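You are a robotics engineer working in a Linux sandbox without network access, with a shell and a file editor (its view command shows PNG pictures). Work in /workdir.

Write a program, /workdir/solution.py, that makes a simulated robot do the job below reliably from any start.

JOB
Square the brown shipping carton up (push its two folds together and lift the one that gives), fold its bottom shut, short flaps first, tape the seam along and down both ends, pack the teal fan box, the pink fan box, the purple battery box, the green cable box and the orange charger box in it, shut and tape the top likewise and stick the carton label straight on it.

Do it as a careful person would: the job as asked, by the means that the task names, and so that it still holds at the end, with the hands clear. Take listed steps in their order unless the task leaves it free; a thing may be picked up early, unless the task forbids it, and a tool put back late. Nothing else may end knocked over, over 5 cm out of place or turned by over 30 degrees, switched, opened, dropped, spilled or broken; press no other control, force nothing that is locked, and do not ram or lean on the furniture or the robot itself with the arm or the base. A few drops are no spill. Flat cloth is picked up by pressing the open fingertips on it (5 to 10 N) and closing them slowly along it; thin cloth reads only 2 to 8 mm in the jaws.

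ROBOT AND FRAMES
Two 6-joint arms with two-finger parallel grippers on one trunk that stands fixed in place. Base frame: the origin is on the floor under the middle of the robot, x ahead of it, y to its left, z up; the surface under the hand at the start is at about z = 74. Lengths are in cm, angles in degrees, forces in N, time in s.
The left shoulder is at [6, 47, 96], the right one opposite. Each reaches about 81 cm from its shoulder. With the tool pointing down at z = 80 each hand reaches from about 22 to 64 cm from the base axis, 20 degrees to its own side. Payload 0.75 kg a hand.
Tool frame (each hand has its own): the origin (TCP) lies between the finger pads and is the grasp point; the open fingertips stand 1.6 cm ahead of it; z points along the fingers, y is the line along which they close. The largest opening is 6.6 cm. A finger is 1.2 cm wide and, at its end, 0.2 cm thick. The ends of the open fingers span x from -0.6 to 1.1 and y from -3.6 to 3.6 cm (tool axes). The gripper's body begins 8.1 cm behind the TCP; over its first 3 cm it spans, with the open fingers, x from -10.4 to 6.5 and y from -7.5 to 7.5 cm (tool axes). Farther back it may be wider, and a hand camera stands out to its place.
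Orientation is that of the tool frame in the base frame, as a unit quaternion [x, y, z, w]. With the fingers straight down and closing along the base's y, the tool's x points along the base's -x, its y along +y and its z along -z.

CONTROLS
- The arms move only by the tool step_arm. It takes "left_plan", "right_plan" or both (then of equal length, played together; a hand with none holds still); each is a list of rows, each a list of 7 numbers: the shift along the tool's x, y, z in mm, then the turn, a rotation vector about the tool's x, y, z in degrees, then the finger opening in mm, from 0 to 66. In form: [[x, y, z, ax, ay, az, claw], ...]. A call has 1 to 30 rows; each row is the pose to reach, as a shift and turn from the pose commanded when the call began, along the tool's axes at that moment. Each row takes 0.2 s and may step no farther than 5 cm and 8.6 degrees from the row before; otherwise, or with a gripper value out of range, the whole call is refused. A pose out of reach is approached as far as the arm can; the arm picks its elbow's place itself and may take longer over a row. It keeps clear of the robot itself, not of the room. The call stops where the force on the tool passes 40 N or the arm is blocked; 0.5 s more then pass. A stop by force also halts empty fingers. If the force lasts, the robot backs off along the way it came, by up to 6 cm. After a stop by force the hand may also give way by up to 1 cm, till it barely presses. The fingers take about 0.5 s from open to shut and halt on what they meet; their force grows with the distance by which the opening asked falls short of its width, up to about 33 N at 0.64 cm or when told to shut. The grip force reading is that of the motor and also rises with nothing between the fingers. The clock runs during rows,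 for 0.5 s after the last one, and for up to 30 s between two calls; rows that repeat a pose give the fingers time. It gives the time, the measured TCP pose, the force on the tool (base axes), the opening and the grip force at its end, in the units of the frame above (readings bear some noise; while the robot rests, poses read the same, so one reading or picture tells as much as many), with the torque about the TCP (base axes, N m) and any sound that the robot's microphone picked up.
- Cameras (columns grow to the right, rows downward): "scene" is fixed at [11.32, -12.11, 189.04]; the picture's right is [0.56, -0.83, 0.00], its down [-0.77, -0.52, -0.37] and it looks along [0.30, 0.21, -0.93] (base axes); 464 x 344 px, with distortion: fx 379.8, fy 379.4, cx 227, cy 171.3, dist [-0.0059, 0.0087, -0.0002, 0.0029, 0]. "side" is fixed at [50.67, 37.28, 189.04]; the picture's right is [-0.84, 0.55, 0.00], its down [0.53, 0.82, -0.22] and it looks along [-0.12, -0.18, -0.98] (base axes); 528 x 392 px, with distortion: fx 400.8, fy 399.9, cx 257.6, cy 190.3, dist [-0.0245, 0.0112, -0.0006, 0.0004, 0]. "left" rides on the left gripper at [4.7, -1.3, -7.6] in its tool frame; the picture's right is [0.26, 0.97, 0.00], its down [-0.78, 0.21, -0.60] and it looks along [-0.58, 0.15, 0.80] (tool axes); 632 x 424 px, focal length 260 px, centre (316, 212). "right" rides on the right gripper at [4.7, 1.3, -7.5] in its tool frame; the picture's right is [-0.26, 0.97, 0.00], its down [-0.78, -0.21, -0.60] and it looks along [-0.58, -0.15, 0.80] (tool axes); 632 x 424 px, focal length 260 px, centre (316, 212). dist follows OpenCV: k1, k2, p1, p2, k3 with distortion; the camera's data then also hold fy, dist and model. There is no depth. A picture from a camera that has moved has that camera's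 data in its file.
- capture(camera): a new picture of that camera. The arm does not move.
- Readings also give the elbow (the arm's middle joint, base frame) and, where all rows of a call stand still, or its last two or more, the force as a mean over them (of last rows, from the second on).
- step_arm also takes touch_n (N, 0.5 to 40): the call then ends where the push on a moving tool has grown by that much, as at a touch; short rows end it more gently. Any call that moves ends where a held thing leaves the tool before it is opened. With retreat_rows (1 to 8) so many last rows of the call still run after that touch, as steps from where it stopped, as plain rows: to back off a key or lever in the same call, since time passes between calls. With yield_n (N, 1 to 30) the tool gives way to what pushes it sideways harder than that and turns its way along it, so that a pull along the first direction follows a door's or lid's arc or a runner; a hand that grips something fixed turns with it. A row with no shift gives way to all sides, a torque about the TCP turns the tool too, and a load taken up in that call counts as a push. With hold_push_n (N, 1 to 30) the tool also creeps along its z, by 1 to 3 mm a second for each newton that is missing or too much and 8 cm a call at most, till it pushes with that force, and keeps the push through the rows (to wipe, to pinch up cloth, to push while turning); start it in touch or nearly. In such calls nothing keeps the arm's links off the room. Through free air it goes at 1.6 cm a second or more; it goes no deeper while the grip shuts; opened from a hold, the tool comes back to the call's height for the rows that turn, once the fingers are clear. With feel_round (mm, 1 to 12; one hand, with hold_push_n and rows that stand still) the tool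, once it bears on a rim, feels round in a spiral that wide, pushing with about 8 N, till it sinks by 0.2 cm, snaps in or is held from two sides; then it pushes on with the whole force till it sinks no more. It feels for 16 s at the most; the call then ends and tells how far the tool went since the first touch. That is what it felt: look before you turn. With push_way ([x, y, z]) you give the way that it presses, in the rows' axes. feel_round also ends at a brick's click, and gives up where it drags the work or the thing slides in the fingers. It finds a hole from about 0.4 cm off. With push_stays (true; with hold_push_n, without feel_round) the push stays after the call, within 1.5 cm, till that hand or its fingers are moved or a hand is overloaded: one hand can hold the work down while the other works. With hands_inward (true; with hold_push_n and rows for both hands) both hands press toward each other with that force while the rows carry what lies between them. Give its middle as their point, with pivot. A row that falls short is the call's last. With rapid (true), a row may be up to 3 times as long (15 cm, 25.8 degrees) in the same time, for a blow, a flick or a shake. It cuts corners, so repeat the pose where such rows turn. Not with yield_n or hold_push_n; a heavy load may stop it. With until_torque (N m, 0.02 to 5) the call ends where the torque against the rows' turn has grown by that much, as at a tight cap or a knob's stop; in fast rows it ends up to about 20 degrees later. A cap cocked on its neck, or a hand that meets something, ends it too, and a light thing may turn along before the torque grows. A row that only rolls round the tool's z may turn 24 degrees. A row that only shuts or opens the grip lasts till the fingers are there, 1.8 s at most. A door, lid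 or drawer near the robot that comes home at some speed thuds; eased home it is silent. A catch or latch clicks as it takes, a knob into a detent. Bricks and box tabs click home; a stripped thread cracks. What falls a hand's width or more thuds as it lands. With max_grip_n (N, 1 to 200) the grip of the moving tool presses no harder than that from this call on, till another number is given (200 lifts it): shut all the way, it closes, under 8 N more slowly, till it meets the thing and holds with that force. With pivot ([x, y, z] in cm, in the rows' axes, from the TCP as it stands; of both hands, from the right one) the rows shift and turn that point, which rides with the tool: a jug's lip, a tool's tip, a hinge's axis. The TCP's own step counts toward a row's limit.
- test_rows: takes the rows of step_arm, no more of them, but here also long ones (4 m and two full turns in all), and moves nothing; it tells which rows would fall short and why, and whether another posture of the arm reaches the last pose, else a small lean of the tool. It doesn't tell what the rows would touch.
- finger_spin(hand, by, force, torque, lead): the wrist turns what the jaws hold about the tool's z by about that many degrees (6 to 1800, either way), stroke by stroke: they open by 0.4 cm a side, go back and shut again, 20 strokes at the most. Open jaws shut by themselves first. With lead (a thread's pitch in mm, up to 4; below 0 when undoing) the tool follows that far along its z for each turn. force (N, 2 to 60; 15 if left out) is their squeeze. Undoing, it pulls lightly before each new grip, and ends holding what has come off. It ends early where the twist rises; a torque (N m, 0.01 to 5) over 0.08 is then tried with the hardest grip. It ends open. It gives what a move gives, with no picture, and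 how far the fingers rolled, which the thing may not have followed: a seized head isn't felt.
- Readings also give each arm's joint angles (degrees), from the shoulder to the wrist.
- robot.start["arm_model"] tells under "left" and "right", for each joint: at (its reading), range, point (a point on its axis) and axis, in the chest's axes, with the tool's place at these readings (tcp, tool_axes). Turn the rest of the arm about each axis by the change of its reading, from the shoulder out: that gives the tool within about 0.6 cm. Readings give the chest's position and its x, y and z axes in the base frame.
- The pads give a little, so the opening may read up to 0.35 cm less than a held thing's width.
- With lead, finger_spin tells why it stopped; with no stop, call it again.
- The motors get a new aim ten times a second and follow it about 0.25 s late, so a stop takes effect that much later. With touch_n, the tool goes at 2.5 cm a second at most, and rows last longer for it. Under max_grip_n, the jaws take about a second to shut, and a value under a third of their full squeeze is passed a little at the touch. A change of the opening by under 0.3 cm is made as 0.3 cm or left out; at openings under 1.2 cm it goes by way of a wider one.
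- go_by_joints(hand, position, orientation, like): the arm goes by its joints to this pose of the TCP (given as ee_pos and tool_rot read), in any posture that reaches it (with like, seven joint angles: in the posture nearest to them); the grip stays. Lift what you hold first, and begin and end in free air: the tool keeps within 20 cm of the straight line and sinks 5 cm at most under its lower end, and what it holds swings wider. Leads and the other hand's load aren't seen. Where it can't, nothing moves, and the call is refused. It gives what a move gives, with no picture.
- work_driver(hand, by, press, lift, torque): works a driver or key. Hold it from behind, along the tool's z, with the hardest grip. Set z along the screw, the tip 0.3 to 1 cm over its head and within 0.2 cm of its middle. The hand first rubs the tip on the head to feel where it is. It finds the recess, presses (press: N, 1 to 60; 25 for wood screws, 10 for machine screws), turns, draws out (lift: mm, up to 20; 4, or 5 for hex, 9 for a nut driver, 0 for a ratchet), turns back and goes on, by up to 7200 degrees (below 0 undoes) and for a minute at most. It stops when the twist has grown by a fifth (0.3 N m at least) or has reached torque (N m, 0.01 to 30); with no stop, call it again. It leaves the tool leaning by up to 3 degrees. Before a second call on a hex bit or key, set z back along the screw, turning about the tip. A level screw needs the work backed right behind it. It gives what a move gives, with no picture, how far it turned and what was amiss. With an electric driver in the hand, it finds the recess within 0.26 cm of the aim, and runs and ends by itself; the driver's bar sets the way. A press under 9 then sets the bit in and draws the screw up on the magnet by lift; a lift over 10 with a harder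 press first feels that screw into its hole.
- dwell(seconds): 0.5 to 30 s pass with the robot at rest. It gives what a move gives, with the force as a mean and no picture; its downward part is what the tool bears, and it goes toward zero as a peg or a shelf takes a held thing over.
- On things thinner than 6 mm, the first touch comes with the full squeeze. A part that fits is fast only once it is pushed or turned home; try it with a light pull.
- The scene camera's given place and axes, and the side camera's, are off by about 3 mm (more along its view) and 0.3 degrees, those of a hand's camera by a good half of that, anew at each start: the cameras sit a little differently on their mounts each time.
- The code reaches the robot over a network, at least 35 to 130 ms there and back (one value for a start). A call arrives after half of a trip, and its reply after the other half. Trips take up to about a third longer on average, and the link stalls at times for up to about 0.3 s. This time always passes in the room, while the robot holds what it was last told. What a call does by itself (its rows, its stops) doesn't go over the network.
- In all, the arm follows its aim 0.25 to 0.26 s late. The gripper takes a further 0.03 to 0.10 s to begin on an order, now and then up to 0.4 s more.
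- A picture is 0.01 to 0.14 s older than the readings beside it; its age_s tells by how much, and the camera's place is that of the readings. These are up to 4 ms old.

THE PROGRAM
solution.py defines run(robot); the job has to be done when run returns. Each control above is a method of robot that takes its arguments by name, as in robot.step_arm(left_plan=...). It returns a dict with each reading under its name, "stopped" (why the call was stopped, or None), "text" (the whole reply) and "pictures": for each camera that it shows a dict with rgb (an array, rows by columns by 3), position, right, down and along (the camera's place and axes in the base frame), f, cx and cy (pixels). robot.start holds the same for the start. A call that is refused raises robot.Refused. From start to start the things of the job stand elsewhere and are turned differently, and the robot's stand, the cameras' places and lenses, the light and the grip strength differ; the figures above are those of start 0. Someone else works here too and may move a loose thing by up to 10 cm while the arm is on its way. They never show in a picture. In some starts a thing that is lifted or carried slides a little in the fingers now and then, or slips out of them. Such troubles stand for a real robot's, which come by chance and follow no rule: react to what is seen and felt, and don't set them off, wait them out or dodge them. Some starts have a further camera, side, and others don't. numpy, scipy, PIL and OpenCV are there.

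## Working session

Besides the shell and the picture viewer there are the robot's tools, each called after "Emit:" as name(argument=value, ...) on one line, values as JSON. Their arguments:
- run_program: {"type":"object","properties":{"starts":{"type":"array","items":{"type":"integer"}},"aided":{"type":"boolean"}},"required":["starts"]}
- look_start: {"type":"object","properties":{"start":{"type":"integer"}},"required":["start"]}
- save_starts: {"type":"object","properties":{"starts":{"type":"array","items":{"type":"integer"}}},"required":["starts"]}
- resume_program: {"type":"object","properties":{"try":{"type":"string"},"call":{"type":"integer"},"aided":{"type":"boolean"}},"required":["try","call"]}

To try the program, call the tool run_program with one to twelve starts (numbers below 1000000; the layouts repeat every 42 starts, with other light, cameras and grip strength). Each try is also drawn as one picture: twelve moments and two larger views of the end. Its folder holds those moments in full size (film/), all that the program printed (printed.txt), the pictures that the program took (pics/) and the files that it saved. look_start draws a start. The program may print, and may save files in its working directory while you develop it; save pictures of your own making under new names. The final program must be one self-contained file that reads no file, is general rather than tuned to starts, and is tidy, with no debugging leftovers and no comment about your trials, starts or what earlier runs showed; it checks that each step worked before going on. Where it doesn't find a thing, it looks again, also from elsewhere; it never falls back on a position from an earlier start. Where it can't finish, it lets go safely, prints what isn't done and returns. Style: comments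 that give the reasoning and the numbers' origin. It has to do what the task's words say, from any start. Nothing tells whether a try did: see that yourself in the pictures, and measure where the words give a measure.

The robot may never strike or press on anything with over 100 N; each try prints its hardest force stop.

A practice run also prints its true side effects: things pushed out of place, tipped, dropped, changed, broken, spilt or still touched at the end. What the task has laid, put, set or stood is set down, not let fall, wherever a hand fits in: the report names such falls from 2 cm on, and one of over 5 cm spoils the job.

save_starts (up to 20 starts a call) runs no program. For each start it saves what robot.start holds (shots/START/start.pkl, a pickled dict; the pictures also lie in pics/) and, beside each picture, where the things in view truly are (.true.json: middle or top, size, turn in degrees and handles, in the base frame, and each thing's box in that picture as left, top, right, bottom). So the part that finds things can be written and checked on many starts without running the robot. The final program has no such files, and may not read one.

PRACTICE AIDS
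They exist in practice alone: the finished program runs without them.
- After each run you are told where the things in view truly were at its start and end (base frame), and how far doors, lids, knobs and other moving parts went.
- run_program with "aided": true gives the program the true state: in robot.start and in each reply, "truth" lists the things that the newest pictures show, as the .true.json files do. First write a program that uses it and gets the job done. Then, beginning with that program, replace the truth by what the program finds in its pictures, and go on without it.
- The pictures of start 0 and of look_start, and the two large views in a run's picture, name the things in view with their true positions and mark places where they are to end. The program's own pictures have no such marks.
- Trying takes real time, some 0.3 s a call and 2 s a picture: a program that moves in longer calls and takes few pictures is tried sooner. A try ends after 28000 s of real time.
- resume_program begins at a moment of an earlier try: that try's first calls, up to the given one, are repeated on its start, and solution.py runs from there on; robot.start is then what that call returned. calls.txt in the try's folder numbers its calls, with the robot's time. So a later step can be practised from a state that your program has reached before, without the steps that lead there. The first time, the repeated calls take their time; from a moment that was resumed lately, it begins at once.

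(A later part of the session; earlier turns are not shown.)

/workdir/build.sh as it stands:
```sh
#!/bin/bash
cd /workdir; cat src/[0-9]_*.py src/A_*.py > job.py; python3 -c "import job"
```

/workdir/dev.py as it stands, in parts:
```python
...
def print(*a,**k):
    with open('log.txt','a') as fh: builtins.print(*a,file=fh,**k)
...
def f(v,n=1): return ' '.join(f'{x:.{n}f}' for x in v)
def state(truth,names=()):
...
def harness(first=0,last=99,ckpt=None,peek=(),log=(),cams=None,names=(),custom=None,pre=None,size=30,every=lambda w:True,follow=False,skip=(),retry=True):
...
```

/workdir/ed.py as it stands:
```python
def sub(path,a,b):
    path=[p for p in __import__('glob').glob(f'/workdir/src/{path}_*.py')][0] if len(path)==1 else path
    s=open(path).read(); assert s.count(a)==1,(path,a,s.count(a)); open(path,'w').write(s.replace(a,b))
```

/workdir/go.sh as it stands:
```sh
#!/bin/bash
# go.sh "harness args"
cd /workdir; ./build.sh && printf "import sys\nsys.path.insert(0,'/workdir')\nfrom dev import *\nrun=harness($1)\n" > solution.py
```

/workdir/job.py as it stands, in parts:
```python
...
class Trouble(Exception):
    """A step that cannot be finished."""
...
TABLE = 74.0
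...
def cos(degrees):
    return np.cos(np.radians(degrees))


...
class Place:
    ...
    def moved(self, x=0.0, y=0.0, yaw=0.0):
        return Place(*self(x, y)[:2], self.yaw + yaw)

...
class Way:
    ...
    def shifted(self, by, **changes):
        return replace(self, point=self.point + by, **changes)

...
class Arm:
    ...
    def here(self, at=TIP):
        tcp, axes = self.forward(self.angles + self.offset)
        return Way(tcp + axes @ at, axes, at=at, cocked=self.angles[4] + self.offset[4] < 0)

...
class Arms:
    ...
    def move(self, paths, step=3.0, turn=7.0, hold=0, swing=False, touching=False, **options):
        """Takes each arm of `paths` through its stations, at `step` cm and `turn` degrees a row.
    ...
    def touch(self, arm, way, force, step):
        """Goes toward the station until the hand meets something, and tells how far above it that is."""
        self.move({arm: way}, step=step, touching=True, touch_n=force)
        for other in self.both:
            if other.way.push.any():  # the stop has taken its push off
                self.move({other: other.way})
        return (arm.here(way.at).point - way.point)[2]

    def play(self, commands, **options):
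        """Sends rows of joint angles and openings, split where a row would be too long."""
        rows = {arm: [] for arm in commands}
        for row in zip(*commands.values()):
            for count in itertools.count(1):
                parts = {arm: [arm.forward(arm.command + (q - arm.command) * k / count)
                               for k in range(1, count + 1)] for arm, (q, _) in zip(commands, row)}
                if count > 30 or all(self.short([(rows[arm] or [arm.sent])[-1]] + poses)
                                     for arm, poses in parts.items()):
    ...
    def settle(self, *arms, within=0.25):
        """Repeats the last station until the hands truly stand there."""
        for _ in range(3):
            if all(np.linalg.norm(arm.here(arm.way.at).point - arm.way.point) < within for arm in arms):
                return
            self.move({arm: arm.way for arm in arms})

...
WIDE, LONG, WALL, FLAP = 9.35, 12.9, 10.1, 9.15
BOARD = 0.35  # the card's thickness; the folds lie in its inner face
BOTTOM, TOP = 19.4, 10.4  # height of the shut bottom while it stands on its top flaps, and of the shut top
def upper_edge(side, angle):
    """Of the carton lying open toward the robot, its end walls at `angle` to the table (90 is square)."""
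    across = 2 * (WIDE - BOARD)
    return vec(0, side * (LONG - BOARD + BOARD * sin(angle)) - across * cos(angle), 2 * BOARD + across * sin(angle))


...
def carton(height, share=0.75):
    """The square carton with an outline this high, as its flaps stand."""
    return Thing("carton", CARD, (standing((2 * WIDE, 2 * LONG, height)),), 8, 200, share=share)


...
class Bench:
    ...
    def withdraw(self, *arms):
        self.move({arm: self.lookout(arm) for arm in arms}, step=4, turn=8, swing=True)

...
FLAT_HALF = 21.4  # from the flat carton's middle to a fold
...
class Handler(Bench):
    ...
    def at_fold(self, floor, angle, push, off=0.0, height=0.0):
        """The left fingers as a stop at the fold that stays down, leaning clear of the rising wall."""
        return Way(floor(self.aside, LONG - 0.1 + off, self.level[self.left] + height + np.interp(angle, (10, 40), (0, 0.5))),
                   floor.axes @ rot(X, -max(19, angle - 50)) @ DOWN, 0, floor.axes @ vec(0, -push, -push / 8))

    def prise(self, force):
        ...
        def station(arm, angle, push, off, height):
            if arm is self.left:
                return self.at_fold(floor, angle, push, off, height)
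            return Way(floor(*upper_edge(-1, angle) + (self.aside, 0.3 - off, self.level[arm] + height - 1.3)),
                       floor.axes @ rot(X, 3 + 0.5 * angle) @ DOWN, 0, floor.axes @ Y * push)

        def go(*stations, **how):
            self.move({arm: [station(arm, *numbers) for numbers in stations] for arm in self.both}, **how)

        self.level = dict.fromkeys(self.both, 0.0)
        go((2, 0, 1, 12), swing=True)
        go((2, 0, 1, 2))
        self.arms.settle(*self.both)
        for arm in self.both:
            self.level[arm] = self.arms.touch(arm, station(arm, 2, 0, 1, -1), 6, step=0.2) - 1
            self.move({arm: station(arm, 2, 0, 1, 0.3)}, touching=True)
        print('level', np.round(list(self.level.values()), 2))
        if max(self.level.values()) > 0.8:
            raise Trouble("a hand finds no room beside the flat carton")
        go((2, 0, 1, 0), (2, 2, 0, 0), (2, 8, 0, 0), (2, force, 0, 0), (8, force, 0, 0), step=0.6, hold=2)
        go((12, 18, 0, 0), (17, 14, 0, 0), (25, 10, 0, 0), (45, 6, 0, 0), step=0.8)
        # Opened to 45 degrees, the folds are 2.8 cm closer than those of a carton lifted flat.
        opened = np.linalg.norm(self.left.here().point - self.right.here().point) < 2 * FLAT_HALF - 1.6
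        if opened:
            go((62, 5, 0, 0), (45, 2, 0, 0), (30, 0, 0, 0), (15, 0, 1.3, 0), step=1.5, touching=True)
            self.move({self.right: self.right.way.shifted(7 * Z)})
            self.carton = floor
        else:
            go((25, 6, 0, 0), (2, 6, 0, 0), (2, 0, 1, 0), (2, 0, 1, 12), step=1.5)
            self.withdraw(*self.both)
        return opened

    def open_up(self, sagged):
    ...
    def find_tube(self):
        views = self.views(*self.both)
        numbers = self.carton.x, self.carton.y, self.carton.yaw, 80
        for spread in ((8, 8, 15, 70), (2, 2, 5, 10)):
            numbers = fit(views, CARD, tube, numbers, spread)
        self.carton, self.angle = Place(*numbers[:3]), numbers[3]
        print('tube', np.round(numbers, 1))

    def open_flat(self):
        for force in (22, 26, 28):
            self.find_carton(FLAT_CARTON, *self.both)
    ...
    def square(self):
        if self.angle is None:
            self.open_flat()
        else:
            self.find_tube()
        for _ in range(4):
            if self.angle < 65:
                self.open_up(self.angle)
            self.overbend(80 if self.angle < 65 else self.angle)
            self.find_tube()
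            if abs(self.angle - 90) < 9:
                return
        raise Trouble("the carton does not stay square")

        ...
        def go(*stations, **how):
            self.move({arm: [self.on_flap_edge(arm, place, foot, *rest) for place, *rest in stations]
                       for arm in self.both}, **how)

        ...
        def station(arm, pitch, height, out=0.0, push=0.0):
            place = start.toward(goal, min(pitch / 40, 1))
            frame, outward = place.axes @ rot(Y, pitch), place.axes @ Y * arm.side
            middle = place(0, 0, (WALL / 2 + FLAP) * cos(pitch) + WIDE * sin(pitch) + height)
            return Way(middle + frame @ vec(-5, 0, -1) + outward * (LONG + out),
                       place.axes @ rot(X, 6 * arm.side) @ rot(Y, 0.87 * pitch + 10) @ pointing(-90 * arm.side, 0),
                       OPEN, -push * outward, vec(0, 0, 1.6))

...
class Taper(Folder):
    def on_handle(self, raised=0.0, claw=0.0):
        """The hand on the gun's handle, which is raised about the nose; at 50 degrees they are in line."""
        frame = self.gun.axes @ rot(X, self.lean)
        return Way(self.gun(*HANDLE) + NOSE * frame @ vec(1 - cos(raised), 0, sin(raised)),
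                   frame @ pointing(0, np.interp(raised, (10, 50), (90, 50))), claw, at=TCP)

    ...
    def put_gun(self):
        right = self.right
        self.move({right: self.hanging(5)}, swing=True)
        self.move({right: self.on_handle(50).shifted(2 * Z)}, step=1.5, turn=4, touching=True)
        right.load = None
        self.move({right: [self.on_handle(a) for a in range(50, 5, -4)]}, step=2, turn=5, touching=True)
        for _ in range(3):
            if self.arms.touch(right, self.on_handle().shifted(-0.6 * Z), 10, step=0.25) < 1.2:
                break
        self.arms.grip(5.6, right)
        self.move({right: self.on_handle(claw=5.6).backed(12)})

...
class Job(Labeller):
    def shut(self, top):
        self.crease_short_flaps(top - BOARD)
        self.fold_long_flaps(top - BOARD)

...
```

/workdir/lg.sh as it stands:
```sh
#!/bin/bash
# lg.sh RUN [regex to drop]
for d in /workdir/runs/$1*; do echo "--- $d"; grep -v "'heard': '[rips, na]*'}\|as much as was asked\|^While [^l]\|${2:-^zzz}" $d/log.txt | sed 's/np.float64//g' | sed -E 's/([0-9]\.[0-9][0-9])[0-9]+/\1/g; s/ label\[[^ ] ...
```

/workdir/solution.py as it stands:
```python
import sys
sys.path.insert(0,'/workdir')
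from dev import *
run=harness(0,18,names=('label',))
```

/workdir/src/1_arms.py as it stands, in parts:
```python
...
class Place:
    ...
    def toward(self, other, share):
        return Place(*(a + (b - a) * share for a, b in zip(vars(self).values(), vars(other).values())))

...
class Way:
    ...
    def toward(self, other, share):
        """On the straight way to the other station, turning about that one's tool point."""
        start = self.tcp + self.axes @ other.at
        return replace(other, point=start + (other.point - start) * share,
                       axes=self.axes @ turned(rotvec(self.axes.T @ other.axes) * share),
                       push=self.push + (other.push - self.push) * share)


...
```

```bash
cd /workdir && cat ed.py && python3 - <<'EOF'
from ed import sub
sub('1','''        """Goes toward the station until the hand meets something, and tells how far above it that is."""
        self.move({arm: way}, step=step, touching=True, touch_n=force)
        for other in self.both:
            if other.way.push.any():  # the stop has taken its push off
                self.move({other: other.way})
        return (arm.here(way.at).point - way.point)[2]
''','''        """Goes toward the station until the hand meets something, and tells how far above it that is.

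        The joints' friction alone may stop it, so only a second stop at the same height counts.
        """
        height = np.inf
        for _ in range(5):
            self.move({arm: way}, step=step, touching=True, touch_n=force)
            before, height = height, (arm.here(way.at).point - way.point)[2]
            if not self.stopped or before - height < 0.15:
                break
        for other in self.both:
            if other.way.push.any():  # the stop has taken its push off
                self.move({other: other.way})
        return height
''')
sub('7','''        for _ in range(3):
            if self.arms.touch(right, self.on_handle().shifted(-0.6 * Z), 10, step=0.25) < 1.2:
                break
''','''        self.arms.touch(right, self.on_handle().shifted(-0.6 * Z), 10, step=0.25)
''')
sub('5','''                return self.at_fold(floor, angle, push, off, height)
''','''                return self.at_fold(floor, angle, push, off, height - 0.25)
''')
sub('5','''        self.level = dict.fromkeys(self.both, 0.0)
        go((2, 0, 1, 12), swing=True)
        go((2, 0, 1, 2))
        self.arms.settle(*self.both)
        for arm in self.both:
            self.level[arm] = self.arms.touch(arm, station(arm, 2, 0, 1, -1), 6, step=0.2) - 1
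            self.move({arm: station(arm, 2, 0, 1, 0.3)}, touching=True)
        print('level', np.round(list(self.level.values()), 2))
        if max(self.level.values()) > 0.8:
            raise Trouble("a hand finds no room beside the flat carton")
        go((2, 0, 1, 0), (2, 2, 0, 0), (2, 8, 0, 0), (2, force, 0, 0), (8, force, 0, 0), step=0.6, hold=2)
        go((12, 18, 0, 0), (17, 14, 0, 0), (25, 10, 0, 0), (45, 6, 0, 0), step=0.8)
        # Opened to 45 degrees, the folds are 2.8 cm closer than those of a carton lifted flat.
        opened = np.linalg.norm(self.left.here().point - self.right.here().point) < 2 * FLAT_HALF - 1.6
        if opened:
            go((62, 5, 0, 0), (45, 2, 0, 0), (30, 0, 0, 0), (15, 0, 1.3, 0), step=1.5, touching=True)
            self.move({self.right: self.right.way.shifted(7 * Z)})
            self.carton = floor
        else:
            go((25, 6, 0, 0), (2, 6, 0, 0), (2, 0, 1, 0), (2, 0, 1, 12), step=1.5)
            self.withdraw(*self.both)
        return opened
''','''        def apart(distance):
            print('apart', np.linalg.norm(self.left.here().point - self.right.here().point))
            return abs(np.linalg.norm(self.left.here().point - self.right.here().point) - distance) < 1.3

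        self.level = dict.fromkeys(self.both, 0.0)
        go((2, 0, 1, 12), swing=True)
        go((2, 0, 1, 2))
        self.arms.settle(*self.both)
        for arm in self.both:
            down = station(arm, 2, 0, 1, -1)
            self.level[arm] = self.arms.touch(arm, down, 6, step=0.2) + down.point[2] - TABLE
            self.move({arm: station(arm, 2, 0, 1, 0.3)}, touching=True)
        print('level', np.round(list(self.level.values()), 2))
        if max(self.level.values()) < 0.6:  # else a hand has come down on something
            go((2, 0, 1, 0), (2, 2, 0, 0), (2, 8, 0, 0), (2, force, 0, 0), (8, force, 0, 0), step=0.6, hold=2)
            if apart(2 * FLAT_HALF):
                go((12, 18, 0, 0), (17, 14, 0, 0), (25, 10, 0, 0), (45, 6, 0, 0), step=0.8)
                # Opened to 45 degrees, the folds are 2.8 cm closer than those of a carton lifted flat.
                if apart(2 * FLAT_HALF - 2.8):
                    go((62, 5, 0, 0), (45, 2, 0, 0), (30, 0, 0, 0), (15, 0, 1.3, 0), step=1.5, touching=True)
                    self.move({self.right: self.right.way.shifted(7 * Z)})
                    self.carton = floor
                    return True
                go((25, 6, 0, 0), (2, 6, 0, 0), step=1.5)
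        go((2, 0, 1, 0.5), (2, 0, 1, 12), step=1.5)
        self.withdraw(*self.both)
        return False
''')
sub('5','''        print('tube', np.round(numbers, 1))
''','''        print('tube', np.round(numbers, 1))
        if abs(self.angle - 90) > 84:  # flat, whose place is its middle
            self.carton, self.angle = self.carton.moved(0, (BOARD - WIDE) * cos(self.angle)), None
''')
sub('5','''        if self.angle is None:
            self.open_flat()
        else:
            self.find_tube()
        for _ in range(4):
            if self.angle < 65:''','''        if self.angle is not None:
            self.find_tube()
        for _ in range(4):
            if self.angle is None:
                self.open_flat()
            if self.angle < 65:''')
sub('5','''            if abs(self.angle - 90) < 9:''','''            if self.angle is not None and abs(self.angle - 90) < 9:''')
EOF
python3 -c "
from job import *
print(upper_edge(-1,2))"
./go.sh "0,3,log=(3,),every=lambda w:w.startswith('fold')"
```

```text
def sub(path,a,b):
    path=[p for p in __import__('glob').glob(f'/workdir/src/{path}_*.py')][0] if len(path)==1 else path
    s=open(path).read(); assert s.count(a)==1,(path,a,s.count(a)); open(path,'w').write(s.replace(a,b))
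[  0.         -30.55124971   1.32819094]
```

Emit:
run_program(starts=[17,28,2,3], aided=true)

```text
start 17: the program ran to its end; ended at 166 s after 88 calls; force stops 0; side effects: set carton back bottom is still touched; set carton front bottom is still touched; picture: runs/121_start17/film.png
truly, at the start (base frame, cm): brown shipping carton middle [36.2, 12.0, 74.2], turned -94.0 degrees; teal fan box middle [48.9, 31.9, 77.3], turned -179.0 degrees; brown shipping carton inside top [31.7, 12.4, 83.3], turned -94.0 degrees; pink fan box middle [51.9, 47.7, 77.3], turned -61.0 degrees; purple battery box middle [27.9, 32.0, 75.2], turned 135.0 degrees; green cable box middle [25.9, 43.4, 75.2], turned -89.0 degrees; orange charger box middle [37.4, 48.0, 75.7], turned -45.0 degrees; carton label middle [58.7, -40.3, 81.5], turned -97.0 degrees; brown shipping carton back bottom flap middle [25.3, -5.2, 75.2], turned to 0.0 degrees (shut 90.0, open 0.0); brown shipping carton back wall middle [34.9, -5.9, 75.2], turned to 178.0 degrees (shut 90.0, open 0.0); brown shipping carton right bottom flap middle [25.4, -8.8, 74.5], turned to -0.0 degrees (shut 90.0, open 0.0); brown shipping carton front bottom flap middle [26.5, 12.7, 74.2], turned to 0.0 degrees (shut 90.0, open 0.0); brown shipping carton left bottom flap middle [27.2, 16.2, 74.9], turned to 0.0 degrees (shut 90.0, open 0.0); brown shipping carton left wall middle [36.4, 15.5, 74.9], turned to 2.0 degrees (shut 90.0, open 0.0); brown shipping carton back top flap middle [44.5, -6.6, 75.2], turned to 0.0 degrees (shut 90.0, open 0.0); brown shipping carton front top flap middle [45.8, 11.3, 74.2], turned to 0.0 degrees (shut 90.0, open 0.0)
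truly, at the end (base frame, cm): brown shipping carton middle [24.1, 3.6, 88.1], turned -87.0 degrees; teal fan box middle [49.5, 31.9, 77.3], turned -178.0 degrees; brown shipping carton inside top [33.2, 4.1, 92.6], turned -87.0 degrees; pink fan box middle [51.9, 47.7, 77.3], turned -61.0 degrees; purple battery box middle [27.9, 32.0, 75.2], turned 135.0 degrees; green cable box middle [25.9, 43.4, 75.2], turned -89.0 degrees; orange charger box middle [37.4, 48.0, 75.7], turned -45.0 degrees; carton label middle [58.7, -40.3, 81.5], turned -97.0 degrees; brown shipping carton left bottom flap middle [32.6, 11.9, 92.8], turned to 90.0 degrees (shut 90.0, open 0.0); brown shipping carton left wall middle [32.5, 16.5, 88.1], turned to 87.9 degrees (shut 90.0, open 0.0); brown shipping carton back bottom flap middle [37.9, 3.8, 93.2], turned to 90.0 degrees (shut 90.0, open 0.0); brown shipping carton front bottom flap middle [28.6, 3.9, 93.2], turned to 90.3 degrees (shut 90.0, open 0.0); brown shipping carton right bottom flap middle [33.9, -4.3, 92.8], turned to 90.0 degrees (shut 90.0, open 0.0); brown shipping carton back wall middle [42.4, 4.1, 88.1], turned to 92.1 degrees (shut 90.0, open 0.0); brown shipping carton right wall middle [34.0, -8.8, 88.1], turned to 87.9 degrees (shut 90.0, open 0.0); brown shipping carton left top flap middle [32.5, 16.5, 78.9], turned to -0.0 degrees (shut 90.0, open 0.0)
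truly, parts that move: brown shipping carton back bottom flap turns from 90 (shut) to 0 (open) degrees: 0 at the start, -1.4 to 90 on the way, 90 at the end; brown shipping carton back wall turns from 90 (shut) to 0 (open) degrees: 178 at the start, 45 to 178 on the way, 92.1 at the end; brown shipping carton right bottom flap turns from 90 (shut) to 0 (open) degrees: -0 at the start, -0.4 to 110.4 on the way, 90 at the end; brown shipping carton front bottom flap turns from 90 (shut) to 0 (open) degrees: 0 at the start, 0 to 90.3 on the way, 90.3 at the end; brown shipping carton left bottom flap turns from 90 (shut) to 0 (open) degrees: 0 at the start, -0.6 to 109.7 on the way, 90 at the end; brown shipping carton left wall turns from 90 (shut) to 0 (open) degrees: 2 at the start, 2 to 135 on the way, 87.9 at the end; brown shipping carton back top flap turns from 90 (shut) to 0 (open) degrees: 0 at the start, 0 to 0 on the way, 0 at the end; brown shipping carton front top flap turns from 90 (shut) to 0 (open) degrees: 0 at the start, 0 to 0 on the way, 0 at the end

start 28: the program ran to its end; ended at 179 s after 94 calls; force stops 0; side effects: set carton back bottom is still touched; set carton front bottom is still touched; picture: runs/121_start28/film.png
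truly, at the start (base frame, cm): brown shipping carton middle [37.5, 15.8, 74.2], turned -68.0 degrees; teal fan box middle [56.9, 26.0, 77.3], turned -88.0 degrees; brown shipping carton inside top [33.4, 14.2, 83.3], turned -68.0 degrees; pink fan box middle [40.6, 53.0, 77.3], turned -87.0 degrees; purple battery box middle [31.4, 59.1, 75.2], turned -110.0 degrees; green cable box middle [51.5, 56.3, 75.2], turned -64.0 degrees; orange charger box middle [38.7, 39.0, 75.7], turned 169.0 degrees; carton label middle [40.3, -40.8, 81.5], turned -55.0 degrees; brown shipping carton back bottom flap middle [35.2, -4.4, 75.2], turned to 0.0 degrees (shut 90.0, open 0.0); brown shipping carton front bottom flap middle [28.6, 12.3, 74.2], turned to 0.0 degrees (shut 90.0, open 0.0); brown shipping carton right bottom flap middle [36.9, -7.6, 74.5], turned to -0.0 degrees (shut 90.0, open 0.0); brown shipping carton left bottom flap middle [27.6, 15.7, 74.9], turned to 0.0 degrees (shut 90.0, open 0.0); brown shipping carton back wall middle [44.2, -0.9, 75.2], turned to 178.0 degrees (shut 90.0, open 0.0); brown shipping carton left wall middle [36.2, 19.1, 74.9], turned to 2.0 degrees (shut 90.0, open 0.0); brown shipping carton back top flap middle [53.1, 2.7, 75.2], turned to 0.0 degrees (shut 90.0, open 0.0); brown shipping carton front top flap middle [46.5, 19.4, 74.2], turned to 0.0 degrees (shut 90.0, open 0.0)
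truly, at the end (base frame, cm): brown shipping carton middle [25.2, 3.5, 88.1], turned -85.0 degrees; teal fan box middle [56.9, 26.0, 77.3], turned -88.0 degrees; brown shipping carton inside top [34.4, 4.3, 92.6], turned -85.0 degrees; pink fan box middle [40.6, 53.0, 77.3], turned -87.0 degrees; purple battery box middle [31.4, 59.1, 75.2], turned -110.0 degrees; green cable box middle [51.5, 56.3, 75.2], turned -64.0 degrees; orange charger box middle [38.7, 39.0, 75.7], turned 169.0 degrees; carton label middle [40.3, -40.8, 81.5], turned -55.0 degrees; brown shipping carton left bottom flap middle [33.6, 12.1, 92.8], turned to 90.0 degrees (shut 90.0, open 0.0); brown shipping carton left wall middle [33.4, 16.7, 88.1], turned to 88.1 degrees (shut 90.0, open 0.0); brown shipping carton back bottom flap middle [39.0, 4.1, 93.2], turned to 90.3 degrees (shut 90.0, open 0.0); brown shipping carton front bottom flap middle [29.8, 3.9, 93.2], turned to 90.3 degrees (shut 90.0, open 0.0); brown shipping carton right bottom flap middle [35.2, -4.1, 92.8], turned to 90.0 degrees (shut 90.0, open 0.0); brown shipping carton back wall middle [43.6, 4.5, 88.1], turned to 91.9 degrees (shut 90.0, open 0.0); brown shipping carton right wall middle [35.5, -8.6, 88.1], turned to 88.1 degrees (shut 90.0, open 0.0); brown shipping carton left top flap middle [33.4, 16.7, 78.9], turned to -0.0 degrees (shut 90.0, open 0.0)
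truly, parts that move: brown shipping carton back bottom flap turns from 90 (shut) to 0 (open) degrees: 0 at the start, -1.1 to 90.3 on the way, 90.3 at the end; brown shipping carton front bottom flap turns from 90 (shut) to 0 (open) degrees: 0 at the start, 0 to 90.3 on the way, 90.3 at the end; brown shipping carton right bottom flap turns from 90 (shut) to 0 (open) degrees: -0 at the start, -1.1 to 110.9 on the way, 90 at the end; brown shipping carton left bottom flap turns from 90 (shut) to 0 (open) degrees: 0 at the start, -0.4 to 110 on the way, 90 at the end; brown shipping carton back wall turns from 90 (shut) to 0 (open) degrees: 178 at the start, 45 to 178 on the way, 91.9 at the end; brown shipping carton left wall turns from 90 (shut) to 0 (open) degrees: 2 at the start, 2 to 135 on the way, 88.1 at the end; brown shipping carton back top flap turns from 90 (shut) to 0 (open) degrees: 0 at the start, 0 to 0 on the way, 0 at the end; brown shipping carton front top flap turns from 90 (shut) to 0 (open) degrees: 0 at the start, 0 to 0.1 on the way, 0.1 at the end

start 2: the program ran to its end; ended at 161 s after 85 calls; force stops 0; side effects: set carton back bottom is still touched; set carton front bottom is still touched; picture: runs/121_start2/film.png
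truly, at the start (base frame, cm): brown shipping carton middle [39.0, 14.0, 74.2], turned -90.0 degrees; teal fan box middle [48.0, 33.5, 77.3], turned 0.0 degrees; brown shipping carton inside top [34.5, 14.0, 83.3], turned -90.0 degrees; pink fan box middle [48.0, 43.0, 77.3], turned 2.0 degrees; purple battery box middle [31.0, 32.2, 75.2], turned 0.0 degrees; green cable box middle [31.0, 39.2, 75.2], turned -3.0 degrees; orange charger box middle [42.7, 51.8, 75.7], turned -175.0 degrees; carton label middle [49.5, -39.0, 81.5], turned -90.0 degrees; brown shipping carton back bottom flap middle [29.4, -4.0, 75.2], turned to 0.0 degrees (shut 90.0, open 0.0); brown shipping carton back wall middle [39.0, -4.0, 75.2], turned to 178.0 degrees (shut 90.0, open 0.0); brown shipping carton right wall middle [39.0, -7.5, 74.5], turned to 2.0 degrees (shut 90.0, open 0.0); brown shipping carton front bottom flap middle [29.4, 14.0, 74.2], turned to 0.0 degrees (shut 90.0, open 0.0); brown shipping carton left bottom flap middle [29.8, 17.5, 74.9], turned to 0.0 degrees (shut 90.0, open 0.0); brown shipping carton left wall middle [39.0, 17.5, 74.9], turned to 2.0 degrees (shut 90.0, open 0.0); brown shipping carton back top flap middle [48.6, -4.0, 75.2], turned to 0.0 degrees (shut 90.0, open 0.0); brown shipping carton front top flap middle [48.6, 14.0, 74.2], turned to 0.0 degrees (shut 90.0, open 0.0)
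truly, at the end (base frame, cm): brown shipping carton middle [24.4, 3.7, 88.1], turned -84.0 degrees; teal fan box middle [48.0, 33.5, 77.3], turned 0.0 degrees; brown shipping carton inside top [33.6, 4.6, 92.6], turned -84.0 degrees; pink fan box middle [48.0, 43.0, 77.3], turned 2.0 degrees; purple battery box middle [31.0, 32.2, 75.2], turned 0.0 degrees; green cable box middle [31.0, 39.2, 75.2], turned -3.0 degrees; orange charger box middle [42.7, 51.8, 75.7], turned -175.0 degrees; carton label middle [49.5, -39.0, 81.5], turned -90.0 degrees; brown shipping carton left bottom flap middle [32.7, 12.4, 92.8], turned to 90.0 degrees (shut 90.0, open 0.0); brown shipping carton left wall middle [32.4, 16.9, 88.1], turned to 87.9 degrees (shut 90.0, open 0.0); brown shipping carton back bottom flap middle [38.2, 4.4, 93.2], turned to 90.0 degrees (shut 90.0, open 0.0); brown shipping carton front bottom flap middle [29.0, 4.2, 93.2], turned to 90.3 degrees (shut 90.0, open 0.0); brown shipping carton right bottom flap middle [34.5, -3.8, 92.8], turned to 90.0 degrees (shut 90.0, open 0.0); brown shipping carton back wall middle [42.8, 4.9, 88.1], turned to 92.1 degrees (shut 90.0, open 0.0); brown shipping carton right wall middle [34.8, -8.3, 88.1], turned to 87.9 degrees (shut 90.0, open 0.0); brown shipping carton left top flap middle [32.4, 16.9, 78.9], turned to -0.0 degrees (shut 90.0, open 0.0)
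truly, parts that move: brown shipping carton back bottom flap turns from 90 (shut) to 0 (open) degrees: 0 at the start, -1.4 to 90 on the way, 90 at the end; brown shipping carton back wall turns from 90 (shut) to 0 (open) degrees: 178 at the start, 45 to 178 on the way, 92.1 at the end; brown shipping carton right wall turns from 90 (shut) to 0 (open) degrees: 2 at the start, 2 to 91.2 on the way, 87.9 at the end; brown shipping carton front bottom flap turns from 90 (shut) to 0 (open) degrees: 0 at the start, 0 to 90.3 on the way, 90.3 at the end; brown shipping carton left bottom flap turns from 90 (shut) to 0 (open) degrees: 0 at the start, 0 to 110 on the way, 90 at the end; brown shipping carton left wall turns from 90 (shut) to 0 (open) degrees: 2 at the start, 2 to 135 on the way, 87.9 at the end; brown shipping carton back top flap turns from 90 (shut) to 0 (open) degrees: 0 at the start, 0 to 0 on the way, 0 at the end; brown shipping carton front top flap turns from 90 (shut) to 0 (open) degrees: 0 at the start, 0 to 0.6 on the way, 0.6 at the end

start 3: the program ran to its end; ended at 262 s after 154 calls; force stops 0; side effects: set carton back is still touched; set carton left bottom is still touched; set carton back bottom is still touched; picture: runs/121_start3/film.png
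truly, at the start (base frame, cm): brown shipping carton middle [39.0, 14.0, 74.2], turned -90.0 degrees; teal fan box middle [59.2, 22.4, 77.3], turned -95.0 degrees; brown shipping carton inside top [34.5, 14.0, 83.3], turned -90.0 degrees; pink fan box middle [53.4, 41.7, 77.3], turned 150.0 degrees; purple battery box middle [41.0, 29.9, 75.2], turned -6.0 degrees; green cable box middle [33.9, 44.5, 75.2], turned -178.0 degrees; orange charger box middle [29.6, 54.5, 75.7], turned 30.0 degrees; carton label middle [49.5, -39.0, 81.5], turned -90.0 degrees; brown shipping carton back bottom flap middle [29.4, -4.0, 75.2], turned to 0.0 degrees (shut 90.0, open 0.0); brown shipping carton right bottom flap middle [29.8, -7.5, 74.5], turned to -0.0 degrees (shut 90.0, open 0.0); brown shipping carton back wall middle [39.0, -4.0, 75.2], turned to 178.0 degrees (shut 90.0, open 0.0); brown shipping carton left bottom flap middle [29.8, 17.5, 74.9], turned to 0.0 degrees (shut 90.0, open 0.0); brown shipping carton left wall middle [39.0, 17.5, 74.9], turned to 2.0 degrees (shut 90.0, open 0.0); brown shipping carton front bottom flap middle [29.4, 14.0, 74.2], turned to 0.0 degrees (shut 90.0, open 0.0); brown shipping carton back top flap middle [48.6, -4.0, 75.2], turned to 0.0 degrees (shut 90.0, open 0.0); brown shipping carton left top flap middle [48.2, 17.5, 74.9], turned to 0.0 degrees (shut 90.0, open 0.0)
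truly, at the end (base frame, cm): brown shipping carton middle [21.4, 1.0, 88.1], turned -77.0 degrees; teal fan box middle [59.2, 22.4, 77.3], turned -95.0 degrees; brown shipping carton inside top [30.3, 3.1, 92.6], turned -77.0 degrees; pink fan box middle [53.4, 41.7, 77.3], turned 150.0 degrees; purple battery box middle [40.7, 30.2, 75.2], turned -9.0 degrees; green cable box middle [33.9, 44.5, 75.2], turned -178.0 degrees; orange charger box middle [29.6, 54.5, 75.7], turned 30.0 degrees; carton label middle [49.5, -39.0, 81.5], turned -90.0 degrees; brown shipping carton left bottom flap middle [28.3, 10.8, 91.7], turned to 104.1 degrees (shut 90.0, open 0.0); brown shipping carton left wall middle [27.5, 15.1, 88.1], turned to 87.9 degrees (shut 90.0, open 0.0); brown shipping carton back bottom flap middle [39.0, 4.5, 97.8], turned to 4.3 degrees (shut 90.0, open 0.0); brown shipping carton back wall middle [39.4, 4.6, 88.1], turned to 92.1 degrees (shut 90.0, open 0.0); brown shipping carton right bottom flap middle [32.4, -5.1, 93.0], turned to 87.7 degrees (shut 90.0, open 0.0); brown shipping carton front bottom flap middle [24.9, 1.8, 95.9], turned to 53.2 degrees (shut 90.0, open 0.0); brown shipping carton right wall middle [33.3, -9.6, 88.1], turned to 87.9 degrees (shut 90.0, open 0.0); brown shipping carton left top flap middle [27.5, 15.1, 78.9], turned to -0.0 degrees (shut 90.0, open 0.0)
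truly, parts that move: brown shipping carton back bottom flap turns from 90 (shut) to 0 (open) degrees: 0 at the start, -1.4 to 6.1 on the way, 4.3 at the end; brown shipping carton right bottom flap turns from 90 (shut) to 0 (open) degrees: -0 at the start, -0.9 to 110.1 on the way, 87.7 at the end; brown shipping carton back wall turns from 90 (shut) to 0 (open) degrees: 178 at the start, 45 to 178 on the way, 92.1 at the end; brown shipping carton left bottom flap turns from 90 (shut) to 0 (open) degrees: 0 at the start, -0.7 to 109.9 on the way, 104.1 at the end; brown shipping carton left wall turns from 90 (shut) to 0 (open) degrees: 2 at the start, 2 to 135 on the way, 87.9 at the end; brown shipping carton front bottom flap turns from 90 (shut) to 0 (open) degrees: 0 at the start, 0 to 90.3 on the way, 53.2 at the end; brown shipping carton back top flap turns from 90 (shut) to 0 (open) degrees: 0 at the start, 0 to 0 on the way, 0 at the end; brown shipping carton left top flap turns from 90 (shut) to 0 (open) degrees: 0 at the start, 0 to 0 on the way, -0 at the end
```

```bash
cd /workdir; W=200 ./lg.sh 121
```

```text
--- /workdir/runs/121_start17
== 0 26 t=34 carton 35.6 3.1 -3 | C[36.2 12.0 74.2]-94/0 bw178 lw2 rw2
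roomiest [35.5  3.2 -3.1] 0 0.0
level [0. 0.]
apart 42.96
apart 39.89
tube [36.   3.5 -2.5 90.3]
== 1 62 t=105 carton 36.0 3.5 -3 | C[36.3 3.1 74.2]-93/0
== 2 75 t=127 carton 34.0 3.5 1 | C[25.2 3.5 88.1]-89/90
#80 fold_long_flaps:1292 L e[0.2 0.1 0.4] F[1 -1 1] o0.0 R e[-0.0 0.1 0.6] F[2 2 0] o6.6 | C[25.1 3.5 88.1]-89/90 lbf61 rbf62
#81 fold_long_flaps:1293 L e[0.1 -0.0 0.1] F[0 0 2] o0.0 R e[-0.2 -0.0 -0.4] F[-2 -3 0] o6.6 | C[25.1 3.5 88.1]-89/90 lbf61 rbf62
#82 fold_long_flaps:1295 L e[0.0 -0.2 0.4] F[0 -2 25] o0.0 R e[0.2 0.3 0.7] F[-1 -1 21] o6.6 | C[25.2 3.5 88.1]-89/90 lbf110 rbf110
#83 fold_long_flaps:1298 R e[-0.5 0.4 0.1] F[-0 2 16] o4.4 | C[25.0 3.5 88.1]-89/90 fbf60 lbf110 rbf97
#84 fold_long_flaps:1302 R e[0.1 0.1 0.2] F[-3 -3 5] o5.8 | C[25.2 3.5 88.1]-89/90 lbf110 rbf95
#85 fold_long_flaps:1304 R e[0.3 0.1 0.6] F[-2 -3 18] o0.0 | C[25.2 3.5 88.1]-89/90 lbf110
#86 fold_long_flaps:1306 L e[-0.2 0.2 -0.3] F[-3 3 -1] o6.6 | C[25.2 3.5 88.1]-89/90
#87 fold_long_flaps:1308 L e[0.9 0.5 0.5] F[5 -1 17] o6.6 | C[24.1 3.6 88.1]-87/90
#88 fold_long_flaps:1311 R e[0.2 -0.2 -0.0] F[5 3 1] o0.0 | C[24.1 3.6 88.1]-87/90
== 3 88 t=166 carton 34.0 3.5 1 | C[24.1 3.6 88.1]-87/90
--- /workdir/runs/121_start2
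== 0 26 t=34 carton 38.5 4.9 1 | C[39.0 14.0 74.2]-90/0 bw178 lw2 rw2
roomiest [38.5  4.9  0.6] -3 0.0
level [-0.1 -0.3]
apart 43.04
apart 39.90
tube [38.6  3.4 -0.9 90.6]
== 1 59 t=100 carton 38.6 3.4 -1 | C[39.2 3.4 74.2]-91/0
== 2 72 t=123 carton 33.6 3.5 0 | C[25.1 3.7 88.1]-89/90
#77 fold_long_flaps:1292 L e[0.2 0.2 0.2] F[-0 0 2] o0.0 R e[0.2 -0.1 0.4] F[3 2 0] o6.6 | C[24.9 3.7 88.1]-89/90 lbf60 rbf58
#78 fold_long_flaps:1293 L e[0.2 -0.1 0.2] F[1 1 1] o0.0 R e[-0.4 0.0 -0.2] F[-2 -4 1] o6.6 | C[24.9 3.7 88.1]-89/90 lbf60 rbf58
#79 fold_long_flaps:1295 L e[-0.2 -0.1 0.1] F[-1 -1 22] o0.0 R e[-0.0 0.3 0.5] F[0 3 18] o6.6 | C[25.0 3.7 88.1]-89/90 lbf110 rbf111
#80 fold_long_flaps:1298 R e[-0.6 0.5 -0.2] F[-1 4 14] o4.5 | C[25.0 3.7 88.1]-89/90 fbf56 lbf110 rbf97
#81 fold_long_flaps:1302 R e[-0.1 0.3 0.4] F[-3 -3 6] o5.8 | C[25.5 3.7 88.1]-87/90 fbf86 lbf110
#82 fold_long_flaps:1304 R e[0.1 0.2 0.3] F[-2 -2 15] o0.0 | C[25.4 3.7 88.1]-88/90 lbf110
#83 fold_long_flaps:1306 L e[-0.4 -0.1 -0.2] F[-3 2 -1] o6.6 | C[25.4 3.7 88.1]-88/90
#84 fold_long_flaps:1308 L e[0.2 0.2 0.3] F[-2 3 19] o6.6 | C[24.4 3.7 88.1]-84/90
#85 fold_long_flaps:1311 R e[0.1 0.1 0.0] F[3 4 -0] o0.0 | C[24.4 3.7 88.1]-84/90
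== 3 85 t=161 carton 33.6 3.5 0 | C[24.4 3.7 88.1]-84/90
--- /workdir/runs/121_start28
== 0 26 t=34 carton 40.2 7.4 23 | C[37.5 15.8 74.2]-68/0 lw2
roomiest [38.2  8.9  0. ] 0 5.2
roomiest [38.5  8.8  0.7] 0 0.0
level [-0.  0.]
apart 42.92
apart 39.91
tube [39.2  3.8  0.  90.3]
== 1 68 t=119 carton 39.2 3.8 0 | C[40.1 3.5 74.2]-90/0
== 2 81 t=141 carton 33.9 3.5 1 | C[25.7 3.6 88.1]-89/90
#86 fold_long_flaps:1292 L e[0.4 -0.0 0.5] F[0 0 2] o0.0 R e[0.3 0.0 0.7] F[4 2 0] o6.6 | C[25.7 3.4 88.1]-89/90 lbf59 rbf61
#87 fold_long_flaps:1293 L e[-0.1 -0.1 0.3] F[1 1 2] o0.0 R e[-0.1 -0.3 -0.4] F[-2 -3 -0] o6.6 | C[25.7 3.4 88.1]-89/90 lbf59 rbf61
#88 fold_long_flaps:1295 L e[0.1 -0.1 0.4] F[2 -2 27] o0.0 R e[-0.0 0.2 0.6] F[0 4 16] o6.6 | C[25.7 3.6 88.1]-89/90 lbf110 rbf111
#89 fold_long_flaps:1298 R e[-0.8 0.5 0.1] F[-1 5 12] o4.7 | C[25.7 3.6 88.1]-89/90 fbf55 lbf110 rbf96
#90 fold_long_flaps:1302 R e[-0.3 0.3 0.5] F[-3 -3 6] o5.8 | C[26.1 3.6 88.1]-88/90 fbf86 lbf110
#91 fold_long_flaps:1304 R e[0.2 0.1 0.4] F[-3 -2 14] o0.0 | C[26.0 3.6 88.1]-88/90 lbf110
#92 fold_long_flaps:1306 L e[-0.2 0.0 -0.3] F[-6 3 -1] o6.6 | C[26.0 3.6 88.1]-88/90
#93 fold_long_flaps:1308 L e[-0.1 0.1 0.5] F[-3 4 22] o6.6 | C[25.1 3.6 88.1]-85/90
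#94 fold_long_flaps:1311 R e[0.2 0.0 0.4] F[4 3 1] o0.0 | C[25.2 3.5 88.1]-85/90
== 3 94 t=179 carton 33.9 3.5 1 | C[25.2 3.5 88.1]-85/90
--- /workdir/runs/121_start3
== 0 26 t=35 carton 39.1 5.0 1 | C[39.0 14.0 74.2]-90/0 bw178 lw2 rw2
roomiest [39.1  5.   1. ] -1.5 0.0
level [ 1.4 -0.1]
roomiest [39.1  5.1  1.3] -1.5 1.5
level [ 1.4 -0.1]
roomiest [39.1  5.1  1.2] -1.5 1.4
level [ 1.1 -0.1]
FAILED in 1 call 74 Trouble('the flat carton does not open') bw178 lw2 ['square:1105', 'open_flat:1098']
roomiest [39.1  5.1  1.2] -1.5 1.1
level [ 1.1 -0.1]
roomiest [39.1  5.1  1.3] -3 0.0
level [-0.1 -0.1]
apart 43.36
apart 40.36
tube [40.2  3.4  1.7 91. ]
== 1 128 t=200 carton 40.2 3.4 2 | C[40.1 3.1 74.2]-88/0
== 2 141 t=223 carton 34.2 3.7 1 | C[24.9 3.8 88.1]-89/90
#146 fold_long_flaps:1292 L e[0.3 0.1 0.5] F[1 -1 2] o0.0 R e[0.1 -0.0 0.7] F[4 2 0] o6.5 | C[24.9 3.8 88.1]-90/90 lbf62 rbf60
#147 fold_long_flaps:1293 L e[-0.1 -0.3 0.1] F[1 1 2] o0.0 R e[-0.2 -0.0 -0.2] F[-2 -3 0] o6.5 | C[24.9 3.8 88.1]-90/90 lbf62 rbf60
#148 fold_long_flaps:1295 L e[0.2 0.1 0.5] F[-0 -2 26] o0.0 R e[0.2 0.5 0.5] F[-2 -1 19] o6.5 | C[25.0 3.8 88.1]-90/90 lbf110 rbf110
#149 fold_long_flaps:1298 R e[-0.4 0.6 -0.1] F[-0 3 16] o4.4 | C[24.9 3.8 88.1]-90/90 fbf59 lbf110 rbf96
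#150 fold_long_flaps:1302 R e[0.0 0.3 0.1] F[-2 -3 6] o5.8 | C[25.6 3.8 88.1]-88/90 lbf110
#151 fold_long_flaps:1304 R e[0.3 0.2 0.5] F[-4 -3 17] o0.0 | C[25.5 3.8 88.1]-88/90 lbf110
#152 fold_long_flaps:1306 L e[-0.3 0.1 -0.5] F[-4 3 -1] o6.6 | C[25.2 3.8 88.1]-88/90
#153 fold_long_flaps:1308 L e[2.2 1.8 -0.2] F[11 0 11] o6.6 | C[21.8 3.4 87.7]-83/89 bbf6
#154 fold_long_flaps:1311 R e[0.3 0.2 0.1] F[5 4 -0] o0.0 | C[21.4 1.0 88.1]-77/90 bbf4 fbf53 lbf104 rbf88
== 3 154 t=262 carton 34.2 3.7 1 | C[21.4 1.0 88.1]-77/90 bbf4 fbf53 lbf104 rbf88
```

```bash
cd /workdir && ./build.sh && cat > solution.py <<'EOF'
import sys
sys.path.insert(0,'/workdir')
from dev import *
def custom(J,P):
    mv=J.move
    def flaps():
        return ' '.join(''.join(w[0] for w in t['name'].split()[3:])+f"{t['now']:.1f}" for t in P.truth if 'now' in t and ('bottom' in t['name'] or 'left wall' in t['name']))
    def split(paths,**k):
        if list(paths)==[J.left] and isinstance(paths[J.left],list) and len(paths[J.left])==8:
            W=paths[J.left]; W=[a.toward(b,s) for a,b in zip(W[:3],W[1:4]) for s in (0,.33,.66)]+W[3:]
            for w in W:
                mv({J.left:w},**k); print('L e',f(J.left.here(w.at).point-w.point),'F',f(J.left.force,0),'RF',f(J.right.force,0),flaps(),state(P.truth).split(' b')[0][:30])
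        else:
            mv(paths,**k); print(flaps())
    J.move=split
    J.shut(BOTTOM)
run=harness(3,3,ckpt='121_start3',custom=custom)
EOF
```

```text
(no output)
```

Emit:
resume_program(try="121_start3", call=141, aided=true)

```text
start 3: the program ran to its end; ended at 270 s after 26 calls; force stops 0; side effects: set carton back bottom is still touched; picture: runs/122_start3/film.png
truly, at the start (base frame, cm): brown shipping carton middle [39.0, 14.0, 74.2], turned -90.0 degrees; teal fan box middle [59.2, 22.4, 77.3], turned -95.0 degrees; brown shipping carton inside top [34.5, 14.0, 83.3], turned -90.0 degrees; pink fan box middle [53.4, 41.7, 77.3], turned 150.0 degrees; purple battery box middle [41.0, 29.9, 75.2], turned -6.0 degrees; green cable box middle [33.9, 44.5, 75.2], turned -178.0 degrees; orange charger box middle [29.6, 54.5, 75.7], turned 30.0 degrees; carton label middle [49.5, -39.0, 81.5], turned -90.0 degrees; brown shipping carton back bottom flap middle [29.4, -4.0, 75.2], turned to 0.0 degrees (shut 90.0, open 0.0); brown shipping carton right bottom flap middle [29.8, -7.5, 74.5], turned to -0.0 degrees (shut 90.0, open 0.0); brown shipping carton back wall middle [39.0, -4.0, 75.2], turned to 178.0 degrees (shut 90.0, open 0.0); brown shipping carton left bottom flap middle [29.8, 17.5, 74.9], turned to 0.0 degrees (shut 90.0, open 0.0); brown shipping carton left wall middle [39.0, 17.5, 74.9], turned to 2.0 degrees (shut 90.0, open 0.0); brown shipping carton front bottom flap middle [29.4, 14.0, 74.2], turned to 0.0 degrees (shut 90.0, open 0.0); brown shipping carton back top flap middle [48.6, -4.0, 75.2], turned to 0.0 degrees (shut 90.0, open 0.0); brown shipping carton left top flap middle [48.2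, 17.5, 74.9], turned to 0.0 degrees (shut 90.0, open 0.0)
truly, at the end (base frame, cm): brown shipping carton middle [21.7, 3.2, 87.7], turned -83.0 degrees; teal fan box middle [59.2, 22.4, 77.3], turned -95.0 degrees; brown shipping carton inside top [30.7, 4.3, 92.4], turned -83.0 degrees; pink fan box middle [53.4, 41.7, 77.3], turned 150.0 degrees; purple battery box middle [40.7, 30.2, 75.2], turned -9.0 degrees; green cable box middle [33.9, 44.5, 75.2], turned -178.0 degrees; orange charger box middle [29.6, 54.5, 75.7], turned 30.0 degrees; carton label middle [49.5, -39.0, 81.5], turned -90.0 degrees; brown shipping carton left bottom flap middle [29.6, 12.0, 92.7], turned to 89.0 degrees (shut 90.0, open 0.0); brown shipping carton back bottom flap middle [39.3, 4.7, 97.7], turned to 6.5 degrees (shut 90.0, open 0.0); brown shipping carton left wall middle [29.3, 16.6, 87.9], turned to 87.9 degrees (shut 90.0, open 0.0); brown shipping carton back wall middle [40.0, 4.8, 88.1], turned to 92.1 degrees (shut 90.0, open 0.0); brown shipping carton right bottom flap middle [31.8, -4.1, 92.8], turned to 87.7 degrees (shut 90.0, open 0.0); brown shipping carton front bottom flap middle [25.1, 3.6, 95.6], turned to 53.2 degrees (shut 90.0, open 0.0); brown shipping carton right wall middle [32.3, -8.6, 87.9], turned to 87.9 degrees (shut 90.0, open 0.0); brown shipping carton left top flap middle [29.5, 16.6, 78.7], turned to -0.0 degrees (shut 90.0, open 0.0)
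truly, parts that move: brown shipping carton back bottom flap turns from 90 (shut) to 0 (open) degrees: 0 at the start, -1.4 to 16 on the way, 6.5 at the end; brown shipping carton right bottom flap turns from 90 (shut) to 0 (open) degrees: -0 at the start, -0.9 to 110.2 on the way, 87.7 at the end; brown shipping carton back wall turns from 90 (shut) to 0 (open) degrees: 178 at the start, 45 to 178 on the way, 92.1 at the end; brown shipping carton left bottom flap turns from 90 (shut) to 0 (open) degrees: 0 at the start, -0.7 to 109.6 on the way, 89 at the end; brown shipping carton left wall turns from 90 (shut) to 0 (open) degrees: 2 at the start, 2 to 135 on the way, 87.9 at the end; brown shipping carton front bottom flap turns from 90 (shut) to 0 (open) degrees: 0 at the start, 0 to 90.3 on the way, 53.2 at the end; brown shipping carton back top flap turns from 90 (shut) to 0 (open) degrees: 0 at the start, 0 to 0 on the way, 0 at the end; brown shipping carton left top flap turns from 90 (shut) to 0 (open) degrees: 0 at the start, 0 to 0 on the way, -0 at the end
```

```bash
cd /workdir && W=200 ./lg.sh 122
```

```text
--- /workdir/runs/122_start3
resumed, hands off by 0.05 C[24.9 3.8 88.1]-89/90
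rbf-0.4 lbf0.4 lw88.8 fbf0.1.4
rbf103.4 lbf106.0 lw89.2.4 fbf0.1
rbf60.5 lbf62.2 lw89.2 fbf0.1.4
lbf62.2.4 rbf60.5 lw89.2 fbf0.1
lbf62.2 rbf60.5.4 lw89.2 fbf0.1
lbf109.6 lw89.1 rbf110.2 fbf0.1.4
lbf109.6 rbf96.8 lw89.2 fbf59.8.4
rbf89.7 lbf109.5 lw87.9 fbf88.3.4
rbf90.0 lbf109.5 lw88.0 fbf90.3.4
rbf90.0 fbf90.3.4 lbf90.0 lw88.0
L e -0.4 -0.4 -0.0 F 6 -4 1 RF -1 -2 17 rbf90.0 fbf90.3 bbf0.5 lbf90.0 lw88.0 C[25.3 3.7 88.1]-88/90
L e -0.1 -0.2 0.0 F 7 -4 -0 RF -2 -2 16 rbf90.0 fbf90.3.4 lbf90.0 lw88.0 C[25.1 3.7 88.1]-88/90
L e -0.1 -0.1 -0.0 F 7 -4 -0 RF -1 -2 17 rbf90.0 fbf90.3 bbf3.3 lbf90.0 lw88.0 C[24.7 3.7 88.1]-88/90
L e 0.0 -0.0 -0.0 F 8 -5 -0 RF -2 -1 16 rbf90.0 fbf90.3 bbf3.8 lbf90.0 lw88.0 C[24.3 3.6 88.1]-87/90
L e -0.0 0.1 0.1 F 6 -3 1 RF -1 -1 17 rbf90.0 fbf90.3 bbf4.4 lbf90.0 lw88.0 C[23.8 3.6 88.0]-87/90
L e 0.0 0.1 0.3 F 7 -4 2 RF -2 -2 16 rbf90.0 fbf90.3 bbf5.0 lbf90.0 lw88.0 C[23.4 3.6 88.0]-87/89
L e 0.3 0.1 0.2 F 8 -3 2 RF -1 -1 16 rbf90.0 fbf90.3 bbf5.5 lbf90.0 lw88.0 C[23.1 3.6 87.9]-87/89
L e 0.5 0.2 0.2 F 8 -3 3 RF -2 -1 16 rbf90.0 fbf90.3 bbf6.0 lbf90.0 lw88.0 C[22.8 3.6 87.9]-87/89
L e 0.7 0.2 0.4 F 8 -5 4 RF -2 -3 17 rbf90.0 fbf90.3 bbf9.0 lbf90.0 lw88.0 C[22.8 3.6 87.8]-87/89
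L e 0.8 0.3 0.6 F 9 -4 4 RF -3 -5 18 rbf90.0 fbf90.3 lbf90.0 bbf11.5 lw88.0 C[22.6 3.6 87.8]-87/89
L e 1.4 0.7 1.2 F 10 -3 7 RF -4 -4 18 rbf90.0 lbf90.0 fbf90.3 bbf14.0 lw88.0 C[22.3 3.5 87.7]-86/89
L e 2.2 0.7 1.6 F 11 -2 11 RF -3 -3 20 rbf90.0 lbf90.0 bbf16.0 fbf90.3 lw88.0 C[22.2 3.5 87.7]-86/89
L e 2.2 1.1 0.9 F 8 -1 8 RF -5 -4 16 rbf90.0 lbf90.0 bbf6.8 fbf90.3 lw87.8 C[21.7 3.3 87.7]-83/89
L e 2.0 1.2 1.1 F 4 4 23 RF -2 -1 17 rbf90.0 lbf90.0 fbf90.3 bbf6.5 lw87.8 C[21.7 3.2 87.7]-83/89
lbf89.0 bbf6.5 lw87.9 rbf87.7 fbf53.2
```

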